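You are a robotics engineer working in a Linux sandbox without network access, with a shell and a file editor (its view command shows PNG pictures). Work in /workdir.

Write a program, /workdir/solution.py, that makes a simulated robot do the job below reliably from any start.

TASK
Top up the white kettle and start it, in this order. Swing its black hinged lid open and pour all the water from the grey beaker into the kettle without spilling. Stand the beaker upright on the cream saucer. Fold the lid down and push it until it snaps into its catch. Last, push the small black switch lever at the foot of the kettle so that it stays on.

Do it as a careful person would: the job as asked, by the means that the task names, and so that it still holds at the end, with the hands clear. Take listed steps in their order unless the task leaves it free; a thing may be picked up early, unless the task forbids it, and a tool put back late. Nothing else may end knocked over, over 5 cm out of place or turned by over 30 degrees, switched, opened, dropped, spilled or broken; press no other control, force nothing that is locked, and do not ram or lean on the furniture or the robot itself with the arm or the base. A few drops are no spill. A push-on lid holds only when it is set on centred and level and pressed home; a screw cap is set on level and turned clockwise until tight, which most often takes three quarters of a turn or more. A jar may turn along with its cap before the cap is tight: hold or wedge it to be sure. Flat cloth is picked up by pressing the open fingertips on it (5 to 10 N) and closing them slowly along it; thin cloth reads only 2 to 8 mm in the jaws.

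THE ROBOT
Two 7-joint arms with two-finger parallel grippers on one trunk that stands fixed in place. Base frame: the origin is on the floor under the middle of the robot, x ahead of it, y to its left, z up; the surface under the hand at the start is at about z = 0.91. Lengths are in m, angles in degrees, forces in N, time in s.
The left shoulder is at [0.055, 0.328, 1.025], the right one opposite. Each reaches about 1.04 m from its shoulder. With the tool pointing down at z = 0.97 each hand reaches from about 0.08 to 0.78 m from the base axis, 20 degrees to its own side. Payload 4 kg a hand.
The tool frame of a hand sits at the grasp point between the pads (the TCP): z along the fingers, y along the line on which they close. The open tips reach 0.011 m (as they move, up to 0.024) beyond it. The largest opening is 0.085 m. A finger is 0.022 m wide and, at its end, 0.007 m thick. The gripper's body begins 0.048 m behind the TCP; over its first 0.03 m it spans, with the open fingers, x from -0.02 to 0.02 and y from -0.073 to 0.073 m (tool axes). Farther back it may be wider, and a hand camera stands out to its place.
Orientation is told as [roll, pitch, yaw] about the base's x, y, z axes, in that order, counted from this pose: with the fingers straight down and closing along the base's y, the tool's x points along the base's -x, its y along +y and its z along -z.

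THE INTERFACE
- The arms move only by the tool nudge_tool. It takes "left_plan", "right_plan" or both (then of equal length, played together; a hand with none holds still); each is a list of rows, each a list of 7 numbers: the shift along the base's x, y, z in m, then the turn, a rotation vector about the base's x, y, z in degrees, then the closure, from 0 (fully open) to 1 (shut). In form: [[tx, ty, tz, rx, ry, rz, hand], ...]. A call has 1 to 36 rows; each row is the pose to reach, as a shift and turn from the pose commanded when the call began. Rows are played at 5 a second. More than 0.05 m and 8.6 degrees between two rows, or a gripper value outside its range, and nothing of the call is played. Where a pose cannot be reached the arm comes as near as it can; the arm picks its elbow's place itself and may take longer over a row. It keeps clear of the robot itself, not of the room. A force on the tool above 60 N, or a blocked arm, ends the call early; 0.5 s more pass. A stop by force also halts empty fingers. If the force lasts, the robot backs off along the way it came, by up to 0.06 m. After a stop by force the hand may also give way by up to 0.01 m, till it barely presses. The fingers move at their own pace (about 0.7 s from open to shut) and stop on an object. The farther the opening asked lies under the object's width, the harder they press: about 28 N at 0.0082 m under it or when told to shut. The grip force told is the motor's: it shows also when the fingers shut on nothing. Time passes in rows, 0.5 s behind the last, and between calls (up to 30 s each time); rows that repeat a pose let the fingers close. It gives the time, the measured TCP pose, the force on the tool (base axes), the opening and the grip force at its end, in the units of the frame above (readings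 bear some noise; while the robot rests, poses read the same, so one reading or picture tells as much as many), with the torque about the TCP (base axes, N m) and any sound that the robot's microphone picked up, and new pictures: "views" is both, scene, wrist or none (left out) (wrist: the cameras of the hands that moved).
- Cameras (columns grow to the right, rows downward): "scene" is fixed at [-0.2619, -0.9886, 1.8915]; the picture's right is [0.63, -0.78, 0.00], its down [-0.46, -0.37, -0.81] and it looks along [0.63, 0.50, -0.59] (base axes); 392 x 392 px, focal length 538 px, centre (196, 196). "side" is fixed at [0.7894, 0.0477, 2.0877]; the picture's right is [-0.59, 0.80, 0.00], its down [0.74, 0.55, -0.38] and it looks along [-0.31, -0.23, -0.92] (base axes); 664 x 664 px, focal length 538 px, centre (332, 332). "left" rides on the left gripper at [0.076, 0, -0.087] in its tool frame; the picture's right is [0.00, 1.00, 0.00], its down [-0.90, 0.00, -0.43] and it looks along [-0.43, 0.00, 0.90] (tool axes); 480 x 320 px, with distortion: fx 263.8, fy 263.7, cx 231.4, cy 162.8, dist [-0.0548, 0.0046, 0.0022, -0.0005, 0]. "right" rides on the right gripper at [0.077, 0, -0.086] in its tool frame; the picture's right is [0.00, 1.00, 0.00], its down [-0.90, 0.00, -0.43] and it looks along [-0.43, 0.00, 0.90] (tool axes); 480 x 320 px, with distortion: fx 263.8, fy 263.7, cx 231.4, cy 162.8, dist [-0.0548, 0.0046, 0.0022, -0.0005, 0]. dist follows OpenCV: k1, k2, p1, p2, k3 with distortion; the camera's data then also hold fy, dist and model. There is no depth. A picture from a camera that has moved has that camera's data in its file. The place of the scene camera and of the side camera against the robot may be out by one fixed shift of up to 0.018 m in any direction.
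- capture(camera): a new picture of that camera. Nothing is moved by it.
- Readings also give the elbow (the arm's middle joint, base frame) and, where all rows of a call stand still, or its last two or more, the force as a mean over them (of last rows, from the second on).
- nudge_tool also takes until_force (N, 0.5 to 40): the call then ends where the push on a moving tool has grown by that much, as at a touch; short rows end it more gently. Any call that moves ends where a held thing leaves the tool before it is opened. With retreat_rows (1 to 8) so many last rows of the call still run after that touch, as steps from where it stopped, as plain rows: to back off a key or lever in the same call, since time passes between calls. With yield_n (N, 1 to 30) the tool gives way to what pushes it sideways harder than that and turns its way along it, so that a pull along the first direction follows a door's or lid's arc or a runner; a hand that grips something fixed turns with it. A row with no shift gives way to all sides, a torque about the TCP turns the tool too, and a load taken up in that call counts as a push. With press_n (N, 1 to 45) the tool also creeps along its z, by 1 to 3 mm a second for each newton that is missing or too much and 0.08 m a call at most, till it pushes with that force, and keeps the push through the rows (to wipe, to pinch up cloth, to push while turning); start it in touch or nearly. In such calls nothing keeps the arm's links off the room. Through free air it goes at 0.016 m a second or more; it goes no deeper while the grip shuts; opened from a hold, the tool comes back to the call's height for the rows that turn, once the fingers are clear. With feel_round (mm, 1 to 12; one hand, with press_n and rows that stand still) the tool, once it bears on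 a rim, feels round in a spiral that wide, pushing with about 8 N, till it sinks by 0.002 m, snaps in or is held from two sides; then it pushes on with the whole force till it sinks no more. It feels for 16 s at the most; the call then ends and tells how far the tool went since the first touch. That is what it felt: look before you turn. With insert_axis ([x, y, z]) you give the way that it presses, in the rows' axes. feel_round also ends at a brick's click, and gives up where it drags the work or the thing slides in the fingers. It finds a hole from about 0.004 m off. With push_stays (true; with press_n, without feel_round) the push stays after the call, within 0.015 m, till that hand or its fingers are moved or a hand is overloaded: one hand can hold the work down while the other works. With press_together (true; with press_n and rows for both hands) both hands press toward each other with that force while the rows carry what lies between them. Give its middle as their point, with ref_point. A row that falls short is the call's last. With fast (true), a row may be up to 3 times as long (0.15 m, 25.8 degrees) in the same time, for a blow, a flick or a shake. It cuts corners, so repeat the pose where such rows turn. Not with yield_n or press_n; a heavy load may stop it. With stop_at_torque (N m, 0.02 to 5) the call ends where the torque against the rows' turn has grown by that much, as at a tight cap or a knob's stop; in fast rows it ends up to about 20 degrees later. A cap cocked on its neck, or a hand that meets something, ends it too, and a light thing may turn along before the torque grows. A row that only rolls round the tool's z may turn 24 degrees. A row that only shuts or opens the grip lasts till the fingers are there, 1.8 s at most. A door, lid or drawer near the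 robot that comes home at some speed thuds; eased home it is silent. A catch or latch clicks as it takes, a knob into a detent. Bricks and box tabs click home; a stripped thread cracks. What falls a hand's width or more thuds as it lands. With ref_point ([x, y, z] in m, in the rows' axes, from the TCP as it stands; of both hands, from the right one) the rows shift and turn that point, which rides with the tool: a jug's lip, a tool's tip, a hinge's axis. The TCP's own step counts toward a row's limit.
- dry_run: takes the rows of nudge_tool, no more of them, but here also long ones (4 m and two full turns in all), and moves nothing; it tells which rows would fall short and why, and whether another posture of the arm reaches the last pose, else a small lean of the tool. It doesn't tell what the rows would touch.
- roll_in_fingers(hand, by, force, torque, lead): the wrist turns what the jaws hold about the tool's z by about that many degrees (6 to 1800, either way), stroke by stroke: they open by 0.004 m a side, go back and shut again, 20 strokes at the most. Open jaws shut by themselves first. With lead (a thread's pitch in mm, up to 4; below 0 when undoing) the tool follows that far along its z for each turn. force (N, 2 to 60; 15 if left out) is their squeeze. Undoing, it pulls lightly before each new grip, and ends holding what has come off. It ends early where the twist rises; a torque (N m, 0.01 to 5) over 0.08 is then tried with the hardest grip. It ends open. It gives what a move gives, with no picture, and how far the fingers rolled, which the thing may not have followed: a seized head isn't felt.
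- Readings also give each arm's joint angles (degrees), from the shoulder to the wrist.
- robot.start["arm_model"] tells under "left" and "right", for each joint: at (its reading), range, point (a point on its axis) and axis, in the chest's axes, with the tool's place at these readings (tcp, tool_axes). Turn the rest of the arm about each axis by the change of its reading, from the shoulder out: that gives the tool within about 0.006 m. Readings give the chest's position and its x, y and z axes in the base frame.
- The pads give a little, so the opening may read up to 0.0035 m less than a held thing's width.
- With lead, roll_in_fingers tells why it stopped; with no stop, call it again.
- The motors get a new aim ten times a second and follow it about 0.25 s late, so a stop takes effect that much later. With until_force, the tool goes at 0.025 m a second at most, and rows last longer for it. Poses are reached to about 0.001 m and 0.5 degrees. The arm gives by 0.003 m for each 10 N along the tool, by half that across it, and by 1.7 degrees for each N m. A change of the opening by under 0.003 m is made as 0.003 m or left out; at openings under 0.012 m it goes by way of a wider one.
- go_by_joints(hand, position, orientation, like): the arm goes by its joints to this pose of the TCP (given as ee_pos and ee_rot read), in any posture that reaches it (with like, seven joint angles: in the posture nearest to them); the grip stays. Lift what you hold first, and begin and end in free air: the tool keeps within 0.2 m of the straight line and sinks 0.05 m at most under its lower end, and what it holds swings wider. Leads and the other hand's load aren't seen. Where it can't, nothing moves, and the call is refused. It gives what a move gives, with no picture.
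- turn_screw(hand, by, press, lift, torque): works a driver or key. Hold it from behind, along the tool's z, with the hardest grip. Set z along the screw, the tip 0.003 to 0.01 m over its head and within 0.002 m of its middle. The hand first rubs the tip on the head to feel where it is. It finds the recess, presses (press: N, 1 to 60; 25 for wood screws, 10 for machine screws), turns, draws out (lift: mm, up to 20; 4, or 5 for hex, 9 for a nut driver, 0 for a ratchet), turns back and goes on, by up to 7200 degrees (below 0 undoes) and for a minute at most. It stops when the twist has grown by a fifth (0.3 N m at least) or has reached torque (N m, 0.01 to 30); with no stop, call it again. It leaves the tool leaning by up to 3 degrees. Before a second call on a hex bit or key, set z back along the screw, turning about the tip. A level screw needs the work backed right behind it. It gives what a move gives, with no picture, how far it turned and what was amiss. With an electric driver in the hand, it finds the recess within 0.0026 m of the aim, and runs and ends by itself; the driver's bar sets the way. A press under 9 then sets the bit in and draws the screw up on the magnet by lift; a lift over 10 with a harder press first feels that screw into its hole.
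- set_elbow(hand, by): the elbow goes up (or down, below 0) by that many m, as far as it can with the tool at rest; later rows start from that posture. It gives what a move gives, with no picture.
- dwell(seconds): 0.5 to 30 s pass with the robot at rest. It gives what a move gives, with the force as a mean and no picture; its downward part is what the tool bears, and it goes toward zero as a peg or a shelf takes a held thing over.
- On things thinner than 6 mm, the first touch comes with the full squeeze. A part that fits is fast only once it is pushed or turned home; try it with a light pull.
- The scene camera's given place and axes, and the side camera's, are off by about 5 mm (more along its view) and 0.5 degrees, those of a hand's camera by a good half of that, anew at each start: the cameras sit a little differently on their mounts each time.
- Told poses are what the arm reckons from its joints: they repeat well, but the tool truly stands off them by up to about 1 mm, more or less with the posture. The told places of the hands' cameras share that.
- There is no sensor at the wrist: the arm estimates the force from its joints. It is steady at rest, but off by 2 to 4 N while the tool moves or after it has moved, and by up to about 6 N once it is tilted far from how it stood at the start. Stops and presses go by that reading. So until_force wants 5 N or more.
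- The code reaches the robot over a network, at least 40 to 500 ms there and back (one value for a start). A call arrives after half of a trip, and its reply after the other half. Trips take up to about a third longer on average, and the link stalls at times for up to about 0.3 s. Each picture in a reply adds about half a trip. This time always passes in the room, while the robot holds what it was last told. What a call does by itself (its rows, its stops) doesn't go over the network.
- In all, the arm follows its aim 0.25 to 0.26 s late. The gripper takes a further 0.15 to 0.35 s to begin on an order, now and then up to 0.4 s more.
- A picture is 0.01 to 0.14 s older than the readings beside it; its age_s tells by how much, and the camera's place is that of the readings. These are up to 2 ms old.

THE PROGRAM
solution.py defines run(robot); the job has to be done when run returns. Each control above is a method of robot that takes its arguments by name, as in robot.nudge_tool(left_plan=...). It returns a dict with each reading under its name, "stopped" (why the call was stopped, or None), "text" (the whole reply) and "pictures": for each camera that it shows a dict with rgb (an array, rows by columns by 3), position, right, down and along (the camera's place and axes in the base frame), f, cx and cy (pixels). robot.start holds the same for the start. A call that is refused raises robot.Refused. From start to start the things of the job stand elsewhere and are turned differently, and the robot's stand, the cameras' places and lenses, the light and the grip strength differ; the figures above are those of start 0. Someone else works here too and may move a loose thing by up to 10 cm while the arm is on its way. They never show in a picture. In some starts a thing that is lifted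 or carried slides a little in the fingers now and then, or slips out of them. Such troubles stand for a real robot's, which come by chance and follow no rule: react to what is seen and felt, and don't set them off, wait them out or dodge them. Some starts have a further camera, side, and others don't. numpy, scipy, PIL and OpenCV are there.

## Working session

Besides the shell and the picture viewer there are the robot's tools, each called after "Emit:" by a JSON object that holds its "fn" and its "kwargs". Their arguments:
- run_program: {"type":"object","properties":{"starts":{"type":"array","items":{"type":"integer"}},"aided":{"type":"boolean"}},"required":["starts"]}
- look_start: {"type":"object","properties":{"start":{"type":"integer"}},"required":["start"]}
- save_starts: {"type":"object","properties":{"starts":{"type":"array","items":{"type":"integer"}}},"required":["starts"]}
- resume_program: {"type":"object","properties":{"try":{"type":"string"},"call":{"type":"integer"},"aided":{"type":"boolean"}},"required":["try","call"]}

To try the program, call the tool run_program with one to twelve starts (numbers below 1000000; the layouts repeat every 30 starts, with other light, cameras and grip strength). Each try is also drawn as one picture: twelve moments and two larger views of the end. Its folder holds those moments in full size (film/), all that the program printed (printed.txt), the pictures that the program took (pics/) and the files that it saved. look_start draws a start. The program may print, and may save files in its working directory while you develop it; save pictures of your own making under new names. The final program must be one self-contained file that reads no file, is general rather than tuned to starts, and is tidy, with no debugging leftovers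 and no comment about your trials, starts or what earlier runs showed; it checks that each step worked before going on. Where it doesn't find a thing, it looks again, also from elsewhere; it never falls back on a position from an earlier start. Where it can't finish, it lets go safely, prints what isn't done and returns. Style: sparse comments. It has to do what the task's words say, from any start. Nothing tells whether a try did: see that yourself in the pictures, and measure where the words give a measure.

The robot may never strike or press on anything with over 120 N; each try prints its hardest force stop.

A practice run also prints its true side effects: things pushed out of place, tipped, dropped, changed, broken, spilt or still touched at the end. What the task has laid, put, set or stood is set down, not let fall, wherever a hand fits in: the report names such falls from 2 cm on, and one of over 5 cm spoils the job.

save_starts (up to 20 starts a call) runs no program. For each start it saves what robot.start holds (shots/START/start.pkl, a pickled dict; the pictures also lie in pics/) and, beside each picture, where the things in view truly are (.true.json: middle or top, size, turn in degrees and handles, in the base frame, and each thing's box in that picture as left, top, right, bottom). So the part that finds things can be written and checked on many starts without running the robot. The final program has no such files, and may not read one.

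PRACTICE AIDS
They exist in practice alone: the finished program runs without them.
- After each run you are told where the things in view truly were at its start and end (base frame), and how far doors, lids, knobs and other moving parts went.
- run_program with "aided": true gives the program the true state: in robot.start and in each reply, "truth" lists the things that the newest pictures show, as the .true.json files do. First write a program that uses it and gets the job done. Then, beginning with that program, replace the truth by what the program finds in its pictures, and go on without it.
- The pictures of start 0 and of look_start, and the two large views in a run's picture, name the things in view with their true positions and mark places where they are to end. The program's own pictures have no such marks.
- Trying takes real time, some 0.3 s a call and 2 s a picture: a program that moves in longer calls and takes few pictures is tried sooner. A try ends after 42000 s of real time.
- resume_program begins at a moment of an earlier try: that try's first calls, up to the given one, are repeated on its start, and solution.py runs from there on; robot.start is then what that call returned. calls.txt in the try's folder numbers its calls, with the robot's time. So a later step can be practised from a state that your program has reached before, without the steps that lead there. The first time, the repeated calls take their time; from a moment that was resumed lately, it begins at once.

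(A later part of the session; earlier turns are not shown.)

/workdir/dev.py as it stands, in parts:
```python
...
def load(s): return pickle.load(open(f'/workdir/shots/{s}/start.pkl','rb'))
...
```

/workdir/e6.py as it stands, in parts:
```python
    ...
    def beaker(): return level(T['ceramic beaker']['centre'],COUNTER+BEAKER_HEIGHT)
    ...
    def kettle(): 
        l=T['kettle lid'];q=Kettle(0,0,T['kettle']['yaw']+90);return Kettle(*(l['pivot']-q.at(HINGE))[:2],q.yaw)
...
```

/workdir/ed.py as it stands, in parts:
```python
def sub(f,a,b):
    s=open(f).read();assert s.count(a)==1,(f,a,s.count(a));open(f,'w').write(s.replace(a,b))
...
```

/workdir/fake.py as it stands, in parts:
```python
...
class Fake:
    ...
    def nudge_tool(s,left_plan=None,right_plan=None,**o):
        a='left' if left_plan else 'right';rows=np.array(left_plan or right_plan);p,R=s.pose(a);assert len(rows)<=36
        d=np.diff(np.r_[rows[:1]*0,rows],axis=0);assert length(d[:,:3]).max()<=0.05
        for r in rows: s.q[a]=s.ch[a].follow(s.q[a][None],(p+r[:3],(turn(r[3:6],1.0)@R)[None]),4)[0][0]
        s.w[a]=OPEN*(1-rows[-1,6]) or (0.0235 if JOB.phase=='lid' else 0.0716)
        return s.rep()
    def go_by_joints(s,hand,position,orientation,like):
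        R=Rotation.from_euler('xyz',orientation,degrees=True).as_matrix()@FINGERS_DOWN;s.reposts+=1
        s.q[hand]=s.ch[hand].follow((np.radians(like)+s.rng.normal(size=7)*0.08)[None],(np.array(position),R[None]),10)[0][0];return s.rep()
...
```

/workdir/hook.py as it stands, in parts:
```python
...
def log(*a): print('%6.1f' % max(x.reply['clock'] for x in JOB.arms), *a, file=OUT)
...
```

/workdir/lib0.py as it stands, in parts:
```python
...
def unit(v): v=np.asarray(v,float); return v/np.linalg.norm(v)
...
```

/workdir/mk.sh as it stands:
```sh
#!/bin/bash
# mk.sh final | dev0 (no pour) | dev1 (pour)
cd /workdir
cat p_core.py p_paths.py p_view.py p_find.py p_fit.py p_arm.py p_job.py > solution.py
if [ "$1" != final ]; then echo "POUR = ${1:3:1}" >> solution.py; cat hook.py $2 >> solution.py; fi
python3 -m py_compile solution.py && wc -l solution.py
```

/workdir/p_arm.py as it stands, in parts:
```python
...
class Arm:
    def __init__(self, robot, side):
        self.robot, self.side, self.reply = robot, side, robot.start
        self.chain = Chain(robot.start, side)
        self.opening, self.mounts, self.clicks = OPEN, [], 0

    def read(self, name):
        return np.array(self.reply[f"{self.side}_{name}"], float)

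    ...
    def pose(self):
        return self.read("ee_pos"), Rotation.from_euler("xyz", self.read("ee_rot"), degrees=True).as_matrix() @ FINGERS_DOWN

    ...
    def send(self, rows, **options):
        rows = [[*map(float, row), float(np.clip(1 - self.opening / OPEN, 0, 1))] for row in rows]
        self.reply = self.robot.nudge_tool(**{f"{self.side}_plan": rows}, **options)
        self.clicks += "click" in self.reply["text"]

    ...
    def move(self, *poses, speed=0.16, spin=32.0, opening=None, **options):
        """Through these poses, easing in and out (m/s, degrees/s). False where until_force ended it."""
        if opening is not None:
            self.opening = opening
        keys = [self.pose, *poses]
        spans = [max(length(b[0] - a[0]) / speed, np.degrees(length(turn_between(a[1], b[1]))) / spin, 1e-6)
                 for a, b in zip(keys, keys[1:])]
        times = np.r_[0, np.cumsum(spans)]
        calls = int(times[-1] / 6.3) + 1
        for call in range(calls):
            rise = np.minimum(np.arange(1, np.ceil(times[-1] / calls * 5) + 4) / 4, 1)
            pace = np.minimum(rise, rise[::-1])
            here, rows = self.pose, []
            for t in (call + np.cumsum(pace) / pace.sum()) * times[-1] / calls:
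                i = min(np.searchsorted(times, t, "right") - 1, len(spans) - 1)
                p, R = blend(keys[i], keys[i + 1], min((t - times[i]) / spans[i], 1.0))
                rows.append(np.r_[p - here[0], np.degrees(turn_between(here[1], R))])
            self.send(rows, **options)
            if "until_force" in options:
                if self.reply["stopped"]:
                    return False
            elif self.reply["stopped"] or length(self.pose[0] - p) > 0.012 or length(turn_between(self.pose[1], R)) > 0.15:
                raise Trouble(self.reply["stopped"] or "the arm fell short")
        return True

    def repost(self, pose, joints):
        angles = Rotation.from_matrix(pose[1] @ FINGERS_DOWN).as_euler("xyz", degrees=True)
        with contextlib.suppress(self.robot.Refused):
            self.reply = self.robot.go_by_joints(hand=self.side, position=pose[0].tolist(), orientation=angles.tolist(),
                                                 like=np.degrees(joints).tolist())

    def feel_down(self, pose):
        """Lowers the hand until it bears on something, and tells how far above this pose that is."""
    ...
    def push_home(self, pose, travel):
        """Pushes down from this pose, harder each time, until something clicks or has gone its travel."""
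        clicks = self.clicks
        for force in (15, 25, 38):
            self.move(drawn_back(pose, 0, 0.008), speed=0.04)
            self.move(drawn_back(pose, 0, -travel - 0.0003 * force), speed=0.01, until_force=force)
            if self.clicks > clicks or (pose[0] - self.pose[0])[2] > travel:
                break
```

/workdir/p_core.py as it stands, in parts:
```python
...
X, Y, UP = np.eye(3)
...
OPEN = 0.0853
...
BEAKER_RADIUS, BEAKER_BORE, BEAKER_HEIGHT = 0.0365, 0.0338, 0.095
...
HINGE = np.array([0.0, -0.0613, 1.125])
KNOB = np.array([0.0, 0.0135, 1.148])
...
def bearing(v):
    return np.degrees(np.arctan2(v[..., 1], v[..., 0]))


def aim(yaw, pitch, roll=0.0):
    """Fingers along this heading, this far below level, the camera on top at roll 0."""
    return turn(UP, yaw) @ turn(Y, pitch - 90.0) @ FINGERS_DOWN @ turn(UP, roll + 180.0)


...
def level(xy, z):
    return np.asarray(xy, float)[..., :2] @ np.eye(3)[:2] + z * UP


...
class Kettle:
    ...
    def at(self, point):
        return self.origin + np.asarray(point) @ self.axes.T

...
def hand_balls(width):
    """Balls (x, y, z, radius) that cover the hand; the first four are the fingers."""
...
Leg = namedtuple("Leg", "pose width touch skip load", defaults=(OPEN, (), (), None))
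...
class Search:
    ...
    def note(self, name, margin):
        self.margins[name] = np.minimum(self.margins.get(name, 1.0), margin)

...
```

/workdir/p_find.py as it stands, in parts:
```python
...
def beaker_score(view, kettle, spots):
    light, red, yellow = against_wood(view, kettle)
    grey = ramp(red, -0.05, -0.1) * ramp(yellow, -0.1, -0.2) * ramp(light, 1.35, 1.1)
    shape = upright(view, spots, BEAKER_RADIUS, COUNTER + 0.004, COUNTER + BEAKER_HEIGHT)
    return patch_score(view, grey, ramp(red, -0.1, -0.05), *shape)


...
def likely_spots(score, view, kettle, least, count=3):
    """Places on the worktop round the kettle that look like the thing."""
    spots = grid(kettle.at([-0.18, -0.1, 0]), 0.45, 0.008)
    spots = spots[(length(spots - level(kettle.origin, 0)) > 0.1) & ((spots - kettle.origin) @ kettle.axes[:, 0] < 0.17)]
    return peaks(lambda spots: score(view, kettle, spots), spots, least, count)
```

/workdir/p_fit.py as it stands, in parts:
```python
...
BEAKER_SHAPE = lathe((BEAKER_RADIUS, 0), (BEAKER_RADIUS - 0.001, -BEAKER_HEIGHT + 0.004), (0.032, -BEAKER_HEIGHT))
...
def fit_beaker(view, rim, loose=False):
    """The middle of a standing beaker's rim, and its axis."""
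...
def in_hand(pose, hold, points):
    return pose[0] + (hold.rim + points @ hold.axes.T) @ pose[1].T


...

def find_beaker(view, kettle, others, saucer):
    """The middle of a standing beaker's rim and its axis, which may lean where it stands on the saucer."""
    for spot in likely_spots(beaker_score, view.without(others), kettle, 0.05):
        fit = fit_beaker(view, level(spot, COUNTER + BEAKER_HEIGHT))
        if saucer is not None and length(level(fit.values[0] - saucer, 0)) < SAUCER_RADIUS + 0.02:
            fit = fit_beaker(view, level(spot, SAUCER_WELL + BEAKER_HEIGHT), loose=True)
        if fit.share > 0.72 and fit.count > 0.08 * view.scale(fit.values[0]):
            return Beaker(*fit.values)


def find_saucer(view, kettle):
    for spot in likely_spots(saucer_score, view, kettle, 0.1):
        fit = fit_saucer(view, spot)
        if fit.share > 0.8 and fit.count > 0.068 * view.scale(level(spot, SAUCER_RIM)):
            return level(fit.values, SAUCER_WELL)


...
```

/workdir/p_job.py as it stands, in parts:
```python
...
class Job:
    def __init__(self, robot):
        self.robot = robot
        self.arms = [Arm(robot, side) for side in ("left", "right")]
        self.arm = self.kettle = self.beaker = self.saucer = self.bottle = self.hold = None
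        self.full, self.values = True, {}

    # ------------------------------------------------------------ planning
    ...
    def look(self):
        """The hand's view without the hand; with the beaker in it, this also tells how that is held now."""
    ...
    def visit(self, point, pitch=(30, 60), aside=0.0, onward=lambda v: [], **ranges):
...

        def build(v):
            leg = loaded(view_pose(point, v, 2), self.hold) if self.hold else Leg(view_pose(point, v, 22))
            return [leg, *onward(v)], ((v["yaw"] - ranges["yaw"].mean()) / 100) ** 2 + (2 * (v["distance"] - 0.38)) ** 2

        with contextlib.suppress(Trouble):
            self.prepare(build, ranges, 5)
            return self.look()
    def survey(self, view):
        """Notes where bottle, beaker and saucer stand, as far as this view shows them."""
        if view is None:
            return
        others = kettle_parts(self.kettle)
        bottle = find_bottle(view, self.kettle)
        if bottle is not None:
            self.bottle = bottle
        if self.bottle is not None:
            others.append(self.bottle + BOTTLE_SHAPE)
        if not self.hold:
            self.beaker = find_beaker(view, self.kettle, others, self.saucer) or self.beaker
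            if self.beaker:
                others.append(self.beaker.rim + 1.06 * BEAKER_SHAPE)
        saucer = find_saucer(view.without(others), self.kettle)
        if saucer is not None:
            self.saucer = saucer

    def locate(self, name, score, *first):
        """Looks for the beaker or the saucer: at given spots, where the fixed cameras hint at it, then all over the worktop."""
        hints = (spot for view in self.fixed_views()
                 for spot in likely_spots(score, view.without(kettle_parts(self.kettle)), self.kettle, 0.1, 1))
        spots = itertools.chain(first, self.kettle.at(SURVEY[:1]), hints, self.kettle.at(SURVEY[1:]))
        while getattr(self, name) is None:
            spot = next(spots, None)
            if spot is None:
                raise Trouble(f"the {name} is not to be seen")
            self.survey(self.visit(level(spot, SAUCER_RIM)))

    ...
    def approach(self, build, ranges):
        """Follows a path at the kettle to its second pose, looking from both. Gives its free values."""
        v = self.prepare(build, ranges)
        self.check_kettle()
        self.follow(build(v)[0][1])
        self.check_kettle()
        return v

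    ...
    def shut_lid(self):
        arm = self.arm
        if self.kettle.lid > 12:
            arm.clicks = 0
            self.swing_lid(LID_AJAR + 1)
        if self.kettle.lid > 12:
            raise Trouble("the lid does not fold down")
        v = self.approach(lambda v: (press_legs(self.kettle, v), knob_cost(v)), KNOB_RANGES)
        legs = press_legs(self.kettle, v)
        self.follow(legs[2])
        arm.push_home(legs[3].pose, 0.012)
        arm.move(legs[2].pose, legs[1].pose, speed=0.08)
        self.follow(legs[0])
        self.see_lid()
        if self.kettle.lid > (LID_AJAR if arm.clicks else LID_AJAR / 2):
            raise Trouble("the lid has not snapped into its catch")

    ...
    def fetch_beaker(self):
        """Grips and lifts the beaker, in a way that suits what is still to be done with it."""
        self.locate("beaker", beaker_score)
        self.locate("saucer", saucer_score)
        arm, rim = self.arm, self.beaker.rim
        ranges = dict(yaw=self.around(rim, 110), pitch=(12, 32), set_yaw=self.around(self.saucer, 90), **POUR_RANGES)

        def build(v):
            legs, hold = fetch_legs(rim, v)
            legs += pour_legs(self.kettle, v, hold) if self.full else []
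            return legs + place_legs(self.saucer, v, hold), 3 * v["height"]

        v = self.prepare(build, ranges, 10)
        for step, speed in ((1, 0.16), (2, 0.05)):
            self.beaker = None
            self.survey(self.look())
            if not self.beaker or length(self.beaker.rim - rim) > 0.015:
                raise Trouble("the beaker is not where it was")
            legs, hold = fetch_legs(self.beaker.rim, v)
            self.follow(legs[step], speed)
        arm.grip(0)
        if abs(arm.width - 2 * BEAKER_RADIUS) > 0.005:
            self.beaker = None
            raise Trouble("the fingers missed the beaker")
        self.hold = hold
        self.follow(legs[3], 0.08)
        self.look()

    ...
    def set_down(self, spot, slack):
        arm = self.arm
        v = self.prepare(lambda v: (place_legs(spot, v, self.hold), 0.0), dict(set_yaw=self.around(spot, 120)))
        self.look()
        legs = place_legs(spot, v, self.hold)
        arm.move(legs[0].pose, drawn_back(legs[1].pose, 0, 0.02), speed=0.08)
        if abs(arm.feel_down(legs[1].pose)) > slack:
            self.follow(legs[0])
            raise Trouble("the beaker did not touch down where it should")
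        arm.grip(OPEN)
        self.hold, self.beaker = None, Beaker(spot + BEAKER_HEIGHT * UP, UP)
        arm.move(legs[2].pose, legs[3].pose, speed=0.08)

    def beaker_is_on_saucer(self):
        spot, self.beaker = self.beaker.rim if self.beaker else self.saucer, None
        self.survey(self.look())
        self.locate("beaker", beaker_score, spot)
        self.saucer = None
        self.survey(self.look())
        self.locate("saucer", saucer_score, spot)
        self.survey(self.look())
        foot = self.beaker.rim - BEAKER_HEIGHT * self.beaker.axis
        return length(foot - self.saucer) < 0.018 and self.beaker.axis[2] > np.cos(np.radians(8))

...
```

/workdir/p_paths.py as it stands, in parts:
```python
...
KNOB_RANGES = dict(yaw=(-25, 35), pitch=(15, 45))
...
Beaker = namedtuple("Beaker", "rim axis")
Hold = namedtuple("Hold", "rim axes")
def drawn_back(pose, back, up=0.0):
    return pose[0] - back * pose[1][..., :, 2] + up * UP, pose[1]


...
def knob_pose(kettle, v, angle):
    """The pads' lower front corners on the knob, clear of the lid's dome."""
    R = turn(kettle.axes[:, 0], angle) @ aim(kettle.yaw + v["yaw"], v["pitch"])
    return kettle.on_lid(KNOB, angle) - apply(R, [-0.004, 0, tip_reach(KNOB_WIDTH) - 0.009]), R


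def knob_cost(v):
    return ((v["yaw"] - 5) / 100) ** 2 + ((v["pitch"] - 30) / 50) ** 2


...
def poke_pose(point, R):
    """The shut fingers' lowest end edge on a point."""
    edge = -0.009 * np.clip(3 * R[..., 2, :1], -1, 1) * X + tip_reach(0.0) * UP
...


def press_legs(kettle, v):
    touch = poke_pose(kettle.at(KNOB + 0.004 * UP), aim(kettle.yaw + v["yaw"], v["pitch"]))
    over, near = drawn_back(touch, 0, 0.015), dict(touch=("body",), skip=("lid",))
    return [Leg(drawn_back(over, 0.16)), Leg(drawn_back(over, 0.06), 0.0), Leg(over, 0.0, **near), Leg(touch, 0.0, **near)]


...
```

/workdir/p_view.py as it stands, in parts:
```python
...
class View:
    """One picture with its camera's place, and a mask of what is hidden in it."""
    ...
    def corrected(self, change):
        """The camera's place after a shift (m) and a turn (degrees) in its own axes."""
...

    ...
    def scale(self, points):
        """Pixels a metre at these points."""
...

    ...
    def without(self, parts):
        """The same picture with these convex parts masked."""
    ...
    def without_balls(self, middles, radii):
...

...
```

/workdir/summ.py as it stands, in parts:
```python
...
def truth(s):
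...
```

```bash
cd /workdir && grep -H -A1 "until_force': \(15\|25\|38\)" runs/01[4-7]_start{0,2,17,9,12,26}/out.txt 2>/dev/null | cut -c1-260 | grep -v "^--" | sed 's/runs\///; s/out.txt//; s/stopped in row//; s/the force on the tool changed by as much as was asked/FORCE/; s/the commanded pose now.*//' ; cat dev.py | head -40; cat pv.py | head -30
```

```text
016_start0/: 212.4     send {'until_force': 15} p [ 0.795 -0.465  1.173] F [-0.9  1.8  1.1] w 0.0 heard: click |  15 (right hand): FORCE; 
016_start0/- 212.4     pushed to 2.8 mm
016_start0/: 233.3     send {'until_force': 15} p [ 0.677 -0.46   0.965] F [ 0.  -0.2  3.4] w 0.0 heard: click
016_start0/- 233.3     pushed to -8.2 mm
016_start2/: 211.9     send {'until_force': 15} p [ 0.797 -0.466  1.175] F [1.  0.6 1.1] w 0.0 heard: click |  13 (right hand): FORCE; 
016_start2/- 211.9     pushed to 2.6 mm
016_start2/: 235.4     send {'until_force': 15} p [ 0.677 -0.458  0.965] F [1.7 0.2 3.4] w 0.0 heard: click
016_start2/- 235.4     pushed to -9.4 mm
016_start17/: 193.5     send {'until_force': 15} p [0.941 0.284 1.173] F [ 5.5 -1.4  1. ] w 0.0 heard: click |  16 (left hand): FORCE; 
016_start17/- 193.5     pushed to 2.2 mm
016_start17/: 214.6     send {'until_force': 15} p [0.853 0.205 0.964] F [ 3.2 -2.8  3.1] w 0.0 heard: click
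016_start17/- 214.6     pushed to -8.9 mm
017_start9/: 202.0     send {'until_force': 15} p [ 0.797 -0.465  1.174] F [2.5 1.4 1.8] w 0.0 heard: click |  15 (right hand): FORCE; 
017_start9/- 202.0     pushed to 2.2 mm
017_start9/: 227.0     send {'until_force': 15} p [ 0.677 -0.461  0.966] F [-0.5 -1.8  1.2] w 0.0 heard: click
017_start9/- 227.0     pushed to -9.4 mm
017_start12/: 338.7     send {'until_force': 15} p [ 0.759 -0.503  1.173] F [-0.4  0.2  2.6] w 0.0 heard: click |  13 (right hand): FORCE; 
017_start12/- 338.7     pushed to 2.0 mm
017_start12/: 360.6     send {'until_force': 15} p [ 0.644 -0.497  0.965] F [1.2 2.7 2.5] w 0.0 heard: click
017_start12/- 360.6     pushed to -9.2 mm
017_start26/: 192.4     send {'until_force': 15} p [ 0.795 -0.465  1.173] F [-0.9 -2.5  3.2] w 0.0 heard: click |  14 (right hand): FORCE; 
017_start26/- 192.4     pushed to 2.5 mm
017_start26/: 211.6     send {'until_force': 15} p [ 0.678 -0.458  0.965] F [-0.6 -2.   4.3] w 0.0 heard: click
017_start26/- 211.6     pushed to -8.5 mm
import pickle,numpy as np,cv2,json,glob
from summ import truth
def load(s): return pickle.load(open(f'/workdir/shots/{s}/start.pkl','rb'))
def kframe(T):
    l=T['kettle lid']; a=np.array(l['axis'],float); a/=np.linalg.norm(a)
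    u=np.cross([0,0,1],a)
    o=np.array(l['centre']); o[2]=0
    return o,np.stack([a,u,[0,0,1]],1)   # x: to the wall, y: to the spout
def proj(p,X):
    d=np.asarray(X,float)-p['position']; z=d@p['along']
    x=(d@p['right'])/z;y=(d@p['down'])/z
    if 'dist' in p:
        k1,k2,p1,p2,k3=p['dist'];r=x*x+y*y;g=1+k1*r+k2*r*r+k3*r**3
        x,y=x*g+2*p1*x*y+p2*(r+2*x*x),y*g+p1*(r+2*y*y)+2*p2*x*y
    return np.stack([p['cx']+p['f']*x,p['cy']+p.get('fy',p['f'])*y],-1)
def loadpic(path):
    p=json.load(open(path[:-4]+'.json'))
    p={k:(np.array(v) if isinstance(v,list) else v) for k,v in p.items()}
    p['rgb']=cv2.imread(path)[:,:,::-1].copy(); return p
def tile(ims,cols):
    ims=list(ims)
    while len(ims)%cols: ims.append(ims[0]*0)
    return np.vstack([np.hstack(ims[i:i+cols]) for i in range(0,len(ims),cols)])
def ray(p,uv):
    uv=np.array(uv,float)
    if 'dist' in p:
        K=np.array([[p['f'],0,p['cx']],[0,p['fy'],p['cy']],[0,0,1]])
        x,y=cv2.undistortPoints(uv.reshape(1,1,2),K,np.array(p['dist']))[0,0]
    else: x,y=(uv[0]-p['cx'])/p['f'],(uv[1]-p['cy'])/p['f']
    d=p['along']+x*p['right']+y*p['down']; return np.array(p['position']),d/np.linalg.norm(d)
def tri(rays):
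    A=np.zeros((3,3));b=np.zeros(3)
    for o,d in rays:
        M=np.eye(3)-np.outer(d,d);A+=M;b+=M@o
    X=np.linalg.solve(A,b)
    return X,[float(np.linalg.norm(np.cross(X-o,d)).round(4)) for o,d in rays]
def rect(p,o,ex,ey,xr,yr,sc=4000,step=0.01,gam=0.55):
    xs=np.arange(xr[0],xr[1],1/sc); ys=np.arange(yr[1],yr[0],-1/sc)
    X=np.asarray(o)+xs[None,:,None]*np.asarray(ex)+ys[:,None,None]*np.asarray(ey)
    uv=proj(p,X).astype(np.float32)
import sys
from dev import *
ims=[]
f=lambda im:(255*(im[:,:,::-1]/255.)**0.7).astype(np.uint8)
for r in sys.argv[1:]:
    L=pickle.load(open(glob.glob(f'runs/{r}*/log.pkl')[0],'rb'))
    g=lambda t:[e for e in L if e[0]==t][0][2]['rgb']
    ims+=[cv2.resize(f(g(t)),(720,480),interpolation=cv2.INTER_CUBIC) for t in ('full','counter')]
cv2.imwrite('v/a.png',tile(ims,2))
```

```bash
cd /workdir && cat > lp.py <<'E'
"""python3 lp.py run idx... : tile logged pictures to v/lp.png"""
import sys,pickle,numpy as np,cv2
L=pickle.load(open(f'runs/{sys.argv[1]}/log.pkl','rb'))
ims=[]
for i in map(int,sys.argv[2:]):
    im=np.ascontiguousarray(np.asarray(L[i][2]['rgb'],np.uint8)[...,::-1]);cv2.putText(im,str(i),(5,20),0,.7,(0,0,255),2);ims.append(im)
while len(ims)%3: ims.append(ims[0]*0)
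cv2.imwrite('v/lp.png',np.vstack([np.hstack(ims[i:i+3]) for i in range(0,len(ims),3)]))
E
python3 lp.py 017_start12 0 6 7 8 9 10 14 15 16
```

```text
(no output)
```

View /workdir/v/lp.png

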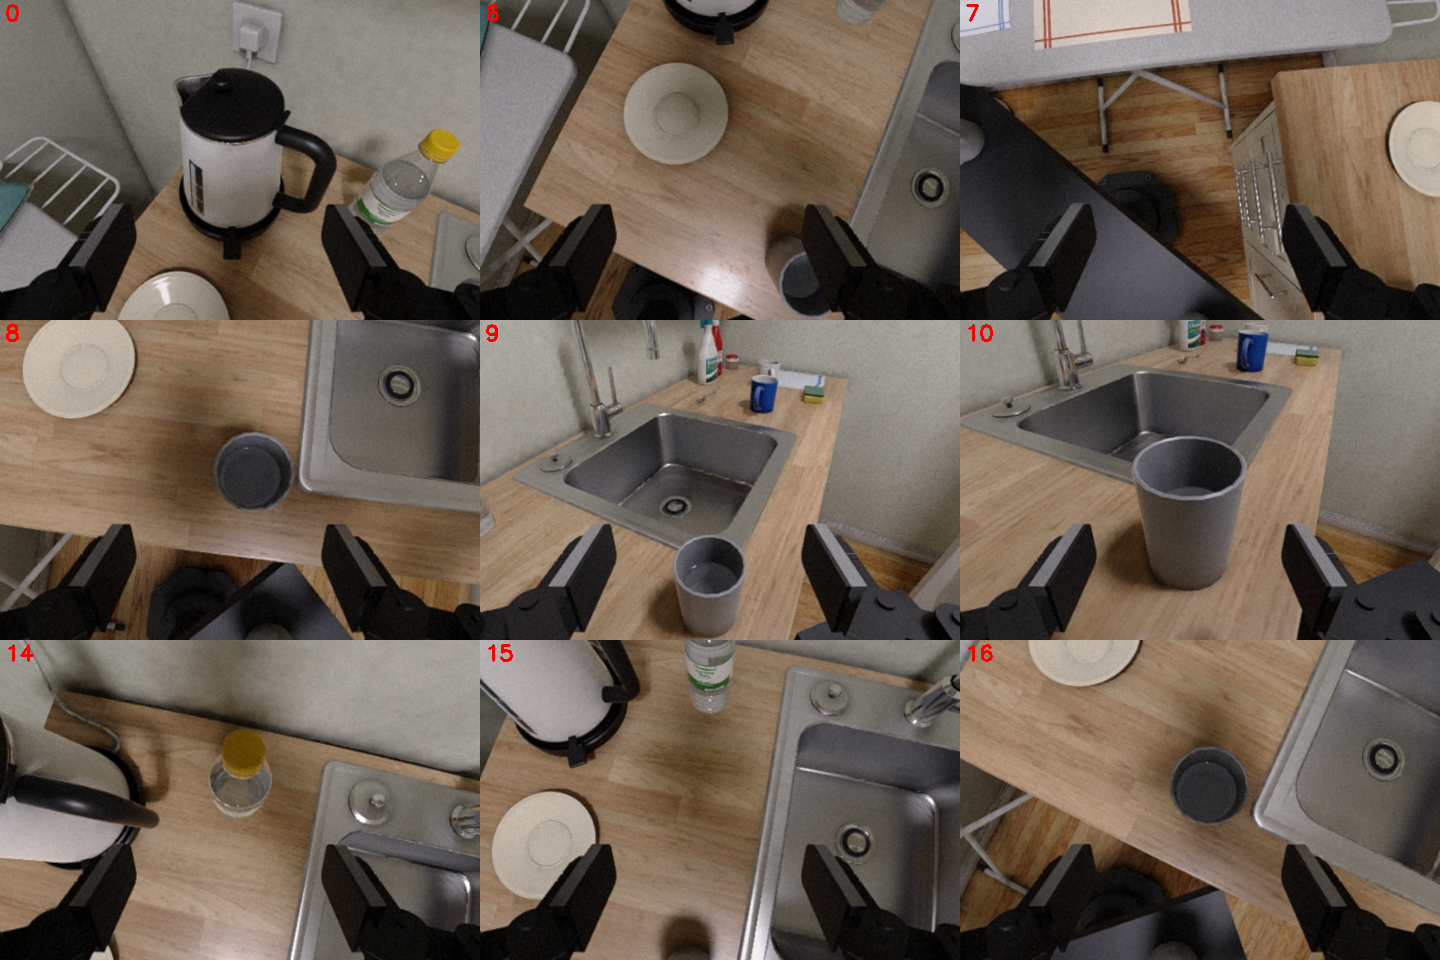

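```bash
cd /workdir && cat > lib.py <<'E'
import pickle,glob,sys,time
exec(''.join(open(f'/workdir/{f}').read() for f in 'p_core.py p_paths.py p_view.py p_find.py p_fit.py p_arm.py p_job.py'.split()))
np.set_printoptions(suppress=True,linewidth=200,precision=3)
def logs(run): return pickle.load(open(f'/workdir/runs/{run}/log.pkl','rb'))
def tk(T):
    l=T['kettle lid'];y=(T['kettle']['yaw']+90+bearing(np.array(l['axis'])))/2
    return Kettle(*(l['pivot']-Kettle(0,0,y).at(HINGE))[:2],y,lid=l['now'])
def mkview(e,mask=True):
    v=View(e[2]);v.position,v.axes=v.corrected(e[7])
    if not mask: return v
    if e[8]: v=v.without([in_hand(e[3],Hold(*e[8]),1.06*BEAKER_SHAPE)])
    b,(p,R)=hand_balls(e[4]),e[3]
    return v.without_balls(p+b[:,:3]@R.T,b[:,3])
E
cat > t20.py <<'E'
from lib import *
L=logs('017_start12')
for i in (6,8,9,10,17,18):
    e=L[i];v=mkview(e);T=e[5];k=tk(T);b=np.array(T['ceramic beaker']['centre'])
    print(i,'true local',(b-k.origin)@k.axes,'score at truth',beaker_score(v,k,level(b,0)[None]))
    for s in likely_spots(beaker_score,v,k,-1):
        f=fit_beaker(v,level(s,1.005));print('   ',(s-b)[:2],beaker_score(v,k,s[None]),f.share,f.count,0.08*v.scale(f.values[0]))
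    f=fit_beaker(v,level(b,1.005));print('   from truth',f.share,f.count,(f.values[0]-b))
E
python3 t20.py
```

```text
6 true local [-0.352 -0.269  0.958] score at truth [0.092]
    [-0.035 -0.005] [0.273] 0.6363636363636364 44 75.42883124539928
    [0.017 0.205] [0.259] 0.47368421052631576 76 76.0535869929024
    [ 0.331 -0.253] [0.165] 0.8275862068965517 29 66.79424006595835
   from truth 0.8681318681318682 91 [-0.001 -0.001  0.047]
8 true local [-0.352 -0.269  0.958] score at truth [0.721]
    [-0.003  0.005] [0.781] 0.9690721649484536 194 88.36885043250948
    [-0.137  0.059] [0.324] 0.48672566371681414 113 92.56472431483223
    [-0.073  0.123] [0.239] 0.5384615384615384 130 92.25761251176867
   from truth 0.9742268041237113 194 [-0.     0.     0.048]
9 true local [-0.352 -0.269  0.958] score at truth [0.335]
    [-0.011 -0.015] [0.404] 0.8777777777777778 180 79.67748889122606
    [-0.107  0.091] [0.14] 0.5 24 94.61896214130702
    [ 0.337 -0.249] [0.12] 0.0 13 58.22310078493728
   from truth 0.8833333333333333 180 [-0.001 -0.001  0.046]
10 true local [-0.352 -0.269  0.958] score at truth [0.157]
    [-0.027 -0.035] [0.233] 0.21120689655172414 232 101.82153755551597
    [-0.115 -0.129] [0.174] 0.3619631901840491 163 70.9715813205183
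    [-0.183  0.107] [0.139] 0.47058823529411764 17 158.57802943364194
   from truth 0.821969696969697 264 [-0.001 -0.001  0.047]
17 true local [-0.352 -0.269  0.958] score at truth [0.314]
    [-0.011 -0.017] [0.419] 0.9277777777777778 180 79.57592235687605
    [-0.109  0.091] [0.166] 0.48148148148148145 27 93.19580387996115
    [ 0.335 -0.255] [0.099] 0.0 9 58.52091370009417
   from truth 0.9055555555555556 180 [-0.001 -0.001  0.046]
18 true local [-0.352 -0.269  0.958] score at truth [0.156]
    [-0.023 -0.037] [0.227] 0.2157676348547718 241 106.26719946916462
    [-0.105 -0.131] [0.158] 0.3987730061349693 163 71.1490035746824
    [-0.127  0.115] [0.121] 0.3225806451612903 31 177.84073335314704
   from truth 0.8188679245283019 265 [-0.001 -0.001  0.047]
```

```bash
cd /workdir && cat ed.py && cat > e11.py <<'E'
from ed import *
sub('p_fit.py','''def find_beaker(view, kettle, others, saucer):
    """The middle of a standing beaker's rim and its axis, which may lean where it stands on the saucer."""
    for spot in likely_spots(beaker_score, view.without(others), kettle, 0.05):
''','''def find_beaker(view, kettle, others, saucer, expected):
    """The middle of a standing beaker's rim and its axis, which may lean where it stands on the saucer."""
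    likely = (spot + nearer * unit(level(view.position - spot, 0))
              for spot in likely_spots(beaker_score, view.without(others), kettle, 0.05) for nearer in (0, 0.02, 0.04))
    for spot in itertools.chain(expected, likely):
''')
sub('p_fit.py','''def find_saucer(view, kettle):
    for spot in likely_spots(saucer_score, view, kettle, 0.1):
''','''def find_saucer(view, kettle, expected):
    for spot in itertools.chain(expected, likely_spots(saucer_score, view, kettle, 0.1)):
''')
sub('p_job.py','''        self.full, self.values = True, {}
''','''        self.full, self.values, self.last_seen = True, {}, dict(beaker=[], saucer=[])
''')
sub('p_job.py','''            self.beaker = find_beaker(view, self.kettle, others, self.saucer) or self.beaker
            if self.beaker:
                others.append(self.beaker.rim + 1.06 * BEAKER_SHAPE)
        saucer = find_saucer(view.without(others), self.kettle)
        if saucer is not None:
            self.saucer = saucer

    def locate(self, name, score, *first):
        """Looks for the beaker or the saucer: at given spots, where the fixed cameras hint at it, then all over the worktop."""
''','''            self.beaker = find_beaker(view, self.kettle, others, self.saucer, self.last_seen["beaker"]) or self.beaker
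            if self.beaker:
                self.last_seen["beaker"] = [self.beaker.rim]
                others.append(self.beaker.rim + 1.06 * BEAKER_SHAPE)
        saucer = find_saucer(view.without(others), self.kettle, self.last_seen["saucer"])
        if saucer is not None:
            self.saucer, self.last_seen["saucer"] = saucer, [saucer]

    def locate(self, name, score):
        """Looks for the beaker or the saucer: where it last was, where the fixed cameras hint at it, then all over the worktop."""
''')
sub('p_job.py','spots = itertools.chain(first, self','spots = itertools.chain(self.last_seen[name], self')
sub('p_job.py','''        self.hold, self.beaker = None, Beaker(spot + BEAKER_HEIGHT * UP, UP)
''','''        self.hold, self.beaker = None, Beaker(spot + BEAKER_HEIGHT * UP, UP)
        self.last_seen["beaker"] = [self.beaker.rim]
''')
sub('p_job.py','''        spot, self.beaker = self.beaker.rim if self.beaker else self.saucer, None
        self.survey(self.look())
        self.locate("beaker", beaker_score, spot)
        self.saucer = None
        self.survey(self.look())
        self.locate("saucer", saucer_score, spot)
''','''        self.beaker = None
        self.survey(self.look())
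        self.locate("beaker", beaker_score)
        self.saucer = None
        self.survey(self.look())
        self.locate("saucer", saucer_score)
''')
sub('p_job.py','''        self.locate("saucer", saucer_score, spot)
        self.set_down''','''        self.locate("saucer", saucer_score)
        self.set_down''')
sub('p_arm.py','''        self.opening, self.mounts, self.clicks = OPEN, [], 0
''','''        self.opening, self.mounts, self.clicks, self.pressing = OPEN, [], 0, None
''')
sub('p_arm.py','''            here, rows = self.pose, []
''','''            here, rows = self.pressing or self.pose, []
''')
sub('p_arm.py','''            self.send(rows, **options)
            if "until_force" in options:
''','''            self.send(rows, **options)
            # Rows count from the commanded pose, which a hand that is left pressing has not reached.
            self.pressing = (p, R) if "until_force" in options and not self.reply["stopped"] else None
            if "until_force" in options:
''')
sub('p_arm.py','''        with contextlib.suppress(self.robot.Refused):
            self.reply = self.robot.go_by_joints(hand=self.side, position=pose[0].tolist(), orientation=angles.tolist(),
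                                                 like=np.degrees(joints).tolist())
''','''        with contextlib.suppress(self.robot.Refused):
            self.reply = self.robot.go_by_joints(hand=self.side, position=pose[0].tolist(), orientation=angles.tolist(),
                                                 like=np.degrees(joints).tolist())
            self.pressing = None
''')
E
python3 e11.py && grep -n "" runs/017_start20/calls.txt | sed -n 60,100p
```

```text
def sub(f,a,b):
    s=open(f).read();assert s.count(a)==1,(f,a,s.count(a));open(f,'w').write(s.replace(a,b))
def between(f,a,b,new):
    s=open(f).read();i=s.index(a);j=s.index(b,i) if b else len(s);open(f,'w').write(s[:i]+new+s[j:])
60:60 167.7 s nudge_tool
61:61 168.0 s capture
62:62 168.6 s capture
63:63 169.2 s capture
64:64 175.9 s nudge_tool
65:65 176.2 s capture
66:66 178.7 s nudge_tool
67:67 179.0 s capture
68:68 181.9 s nudge_tool
69:69 184.7 s nudge_tool
70:70 189.4 s nudge_tool
71:71 192.7 s nudge_tool
72:72 195.8 s nudge_tool
73:73 197.6 s nudge_tool
74:74 197.9 s capture
75:75 201.7 s nudge_tool
76:76 202.0 s capture
77:77 204.7 s nudge_tool
78:78 205.0 s capture
79:79 207.3 s nudge_tool
80:80 208.9 s nudge_tool
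81:81 213.0 s nudge_tool
82:82 215.4 s nudge_tool
83:83 217.6 s nudge_tool
84:84 220.8 s nudge_tool
85:85 223.1 s nudge_tool
86:86 223.4 s capture
87:87 227.4 s nudge_tool
88:88 227.7 s capture
89:89 230.2 s nudge_tool
90:90 230.6 s capture
91:91 232.8 s nudge_tool
92:92 234.4 s nudge_tool
93:93 238.5 s nudge_tool
94:94 240.1 s nudge_tool
95:95 244.4 s nudge_tool
96:96 246.2 s nudge_tool
97:97 250.6 s nudge_tool
98:98 253.1 s nudge_tool
99:99 255.3 s nudge_tool
100:100 258.5 s nudge_tool
```

```bash
cd /workdir && cat > solution.py <<'E'
import numpy as np
STD = ('clock', 'left_', 'right_', 'chest', 'right joints', 'left joints', 'right_joint')
def run(robot):
    def go(rows, **o):
        try: r = robot.nudge_tool(left_plan=[[*x, 0, 0, 0, 1.0] for x in rows], **o)
        except robot.Refused as e: print('refused', o, e); return
        print(o, 't', r['clock'], r['left_ee_pos'], r['left_ee_rot'], r['left_contact_force'], r['stopped'], ' | '.join(l for l in r['text'].split('\n') if not l.startswith(STD))[:300])
    print(robot.start['left_ee_pos'])
    go([[0, 0, -0.002 * i] for i in range(1, 11)], until_force=6)
    for f in (15, 25, 35):
        go([[0, 0, 0]] * 10, press_n=f, insert_axis=[0, 0, -1])
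        go([[0, 0, 0]] * 3)
    go([[0, 0, 0.005 * i] for i in range(1, 7)])
E
```

```text
(no output)
```

Emit:
{"fn": "resume_program", "kwargs": {"try": "017_start20", "call": 80}}

```text
start 20: the program ran to its end; ended at 228 s after 8 calls; force stops 0; side effects: none; picture: runs/018_start20/film.png
truly, at the start (base frame, m): kettle lid middle [0.96, 0.265, 1.125], turned to -0.0 degrees (shut 0.0, open 82.0); ceramic beaker middle [0.85, 0.018, 0.958], turned 41.0 degrees; kettle middle [0.96, 0.237, 1.024], turned -90.0 degrees; saucer middle [0.604, 0.282, 0.92], turned -62.0 degrees; kettle switch middle [0.863, 0.213, 0.948], turned to 0.0 degrees (shut 0.0, open 14.0); linen napkin middle [0.25, 0.625, 0.88], its own corners [[0.39, 0.485, 0.88], [0.39, 0.765, 0.88], [0.11, 0.765, 0.88], [0.11, 0.485, 0.88]], 100% lying open; iron heat dial middle [0.635, 0.625, 0.958], turned to 0.0 degrees (shut 0.0, open 270.0); ironing board middle [0.27, 0.625, 0.439], turned 180.0 degrees
truly, at the end (base frame, m): kettle lid middle [0.96, 0.267, 1.125], turned to -0.0 degrees (shut 0.0, open 82.0); ceramic beaker middle [0.604, 0.282, 0.964], turned 27.0 degrees; kettle middle [0.961, 0.239, 1.024], turned -87.0 degrees; saucer middle [0.604, 0.282, 0.92], turned -62.0 degrees; kettle switch middle [0.866, 0.21, 0.948], turned to 0.0 degrees (shut 0.0, open 14.0); kettle plug middle [1.138, 0.33, 1.1], turned -90.0 degrees; lid middle [1.02, 0.05, 1.12], turned -90.0 degrees; tea box middle [0.974, 0.244, 1.473], turned -90.0 degrees; kettle base middle [0.96, 0.268, 0.921], turned -90.0 degrees; kettle cord middle [1.101, 0.313, 0.961]; tea box middle [0.975, 0.385, 1.473], turned -89.0 degrees; water bottle middle [1.02, 0.05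, 1.016], turned -90.0 degrees; ceramic beaker middle [1.063, 0.408, 1.486], turned -91.0 degrees; tea box middle [0.974, 0.102, 1.473], turned -93.0 degrees; tea box middle [0.974, 0.526, 1.473], turned -88.0 degrees; tea box middle [1.06, 0.526, 1.473], turned -91.0 degrees
truly, parts that move: kettle lid turns from 0 (shut) to 82 (open) degrees: -0 at the start, -0 to 82 on the way, -0 at the end; kettle switch turns from 0 (shut) to 14 (open) degrees: 0 at the start, 0 to 0 on the way, 0 at the end; iron heat dial turns from 0 (shut) to 270 (open) degrees: 0 at the start, 0 to 0 on the way, 0 at the end; top drawer slides from 0 (shut) to 475 (open) mm: 0 at the start, 0 to 0 on the way, 0 at the end; tap spout turns from 0 (shut) to 60 (open) degrees: 0 at the start, 0 to 0 on the way, 0 at the end; second drawer slides from 0 (shut) to 475 (open) mm: 0 at the start, 0 to 0 on the way, 0 at the end
[0.9403, 0.2828, 1.1766]
{'until_force': 6} t 211.3 [0.9398, 0.2835, 1.1747] [-0.2, 65.8, -172.8] [-3.0, 1.4, 1.9] stopped in row 7 (left hand): the force on the tool changed by as much as was asked; the commanded pose now lies on the row's line, as far along as the tool got stopped in row 7 (left hand): the force on the tool changed by as much as was asked; the commanded pose now lies on the row's line, as far along as the tool got
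{'press_n': 15, 'insert_axis': [0, 0, -1]} t 214.1 [0.9393, 0.2847, 1.1709] [0.0, 67.2, -172.7] [-0.2, 3.3, 14.5] None heard: click
{} t 215.8 [0.9393, 0.2847, 1.1709] [0.0, 67.2, -172.7] [-0.2, 3.2, 14.6] None 
{'press_n': 25, 'insert_axis': [0, 0, -1]} t 219.1 [0.9391, 0.2848, 1.1707] [0.4, 68.5, -172.4] [-3.6, 0.9, 2.5] stopped in row 10 (left hand): the arm was blocked; the commanded pose is now the measured one stops so far: 1 | stopped in row 10 (left hand): the arm was blocked; the commanded pose is now the measured one
{} t 220.5 [0.9392, 0.2848, 1.1707] [0.5, 68.5, -172.3] [-3.7, 1.1, 2.6] None stops so far: 1
{'press_n': 35, 'insert_axis': [0, 0, -1]} t 223.9 [0.9383, 0.2852, 1.1694] [2.8, 72.7, -170.4] [-3.6, 1.1, 2.1] stopped in row 10 (left hand): the arm was blocked; the commanded pose is now the measured one stops so far: 2 | stopped in row 10 (left hand): the arm was blocked; the commanded pose is now the measured one
{} t 225.4 [0.9384, 0.2852, 1.1694] [2.8, 72.7, -170.4] [-3.6, 1.0, 2.4] None stops so far: 2
{} t 227.4 [0.9394, 0.2857, 1.1979] [2.9, 72.6, -170.3] [-2.9, 0.9, -2.2] None stops so far: 2
```

```bash
cd /workdir && cat > e12.py <<'E'
from ed import *
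sub('p_paths.py','''    touch = poke_pose(kettle.at(KNOB + 0.004 * UP), aim(kettle.yaw + v["yaw"], v["pitch"]))
    over, near = drawn_back(touch, 0, 0.015), dict(touch=("body",), skip=("lid",))
    return [Leg(drawn_back(over, 0.16)), Leg(drawn_back(over, 0.06), 0.0), Leg(over, 0.0, **near), Leg(touch, 0.0, **near)]
''','''    touch = poke_pose(kettle.at(KNOB + 0.004 * UP), aim(kettle.yaw + v["yaw"], v["steep"]))
    front, over = drawn_back(knob_pose(kettle, v, 0), 0.16, 0.02), drawn_back(touch, 0, 0.015)
    near = dict(touch=("body",), skip=("lid",))
    return [Leg(front), Leg(drawn_back(over, 0.05), 0.0), Leg(over, 0.0, **near), Leg(touch, 0.0, **near)]
''')
sub('p_job.py','''        v = self.approach(lambda v: (press_legs(self.kettle, v), knob_cost(v)), KNOB_RANGES)
''','''
        def build(v):
            return press_legs(self.kettle, v), knob_cost(v) + ((v["steep"] - 55) / 80) ** 2

        v = self.approach(build, dict(steep=(25, 55), **KNOB_RANGES))
''')
sub('p_arm.py','-travel - 0.0003 * force)','-travel - (force - 10) / 1000)')
E
python3 e12.py && cat > probe.py <<'E'

def probe(a, pose, travel):
    clicks = a.clicks
    a.move(drawn_back(pose, 0, 0.008), speed=0.04)
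    for f in (3, 5, 7, 9, 11, 13, 15, 18, 21):
        a.send([np.zeros(6)] * 10, press_n=f, insert_axis=[0, 0, -1])
        if a.clicks > clicks: break
    note('PROBE', 'lid' if travel > 0.01 else 'lever', f, a.read('contact_force'), '%.1f mm' % ((a.pose[0] - pose[0])[2] * 1000))
    a.send([np.r_[0, 0, 0.005 * i, 0, 0, 0] for i in range(1, 5)])
Arm.push_home = probe
E
export OMP_NUM_THREADS=1 OPENBLAS_NUM_THREADS=1; (VERB=1 python3 fake.py 1 17 | grep -E "shut|OK|FAIL") & (VERB=1 python3 fake.py 1 0 12 | grep -E "shut|OK|FAIL"); wait; python3 t20.py | head -0; ./mk.sh dev0 probe.py
```

```text
    shut_lid cost 0.06 worst 0.98 joint range {'steep': 35.0, 'yaw': 3.0, 'pitch': 30.0} [-20  34 -59  64  69  48 -47] 
17 OK t15 rep 1 pry_l:0.77(40) fetch:0.82 pour:0.87 switc:0.57
    shut_lid cost 0.02 worst 0.98 reach {'steep': 46.0, 'yaw': 0.126, 'pitch': 31.0} [-16  36 -69  65  92  92 -81] 
0 OK t29 rep 4 pry_l:0.53(51) swing:0.65 fetch:0.51 pour:0.57 visit:0.45strai switc:0.56
    shut_lid cost 0.05 worst 0.95 reach {'steep': 41.0, 'yaw': -5.0, 'pitch': 30.0} [-126  -46  -82   68  -23   56  -29] 
12 OK t27 rep 4 pry_l:0.49strai(54) swing:0.49strai fetch:0.97 pour:0.97 switc:0.60
1543 solution.pyException ignored on flushing sys.stdout:
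BrokenPipeError: [Errno 32] Broken pipe
```

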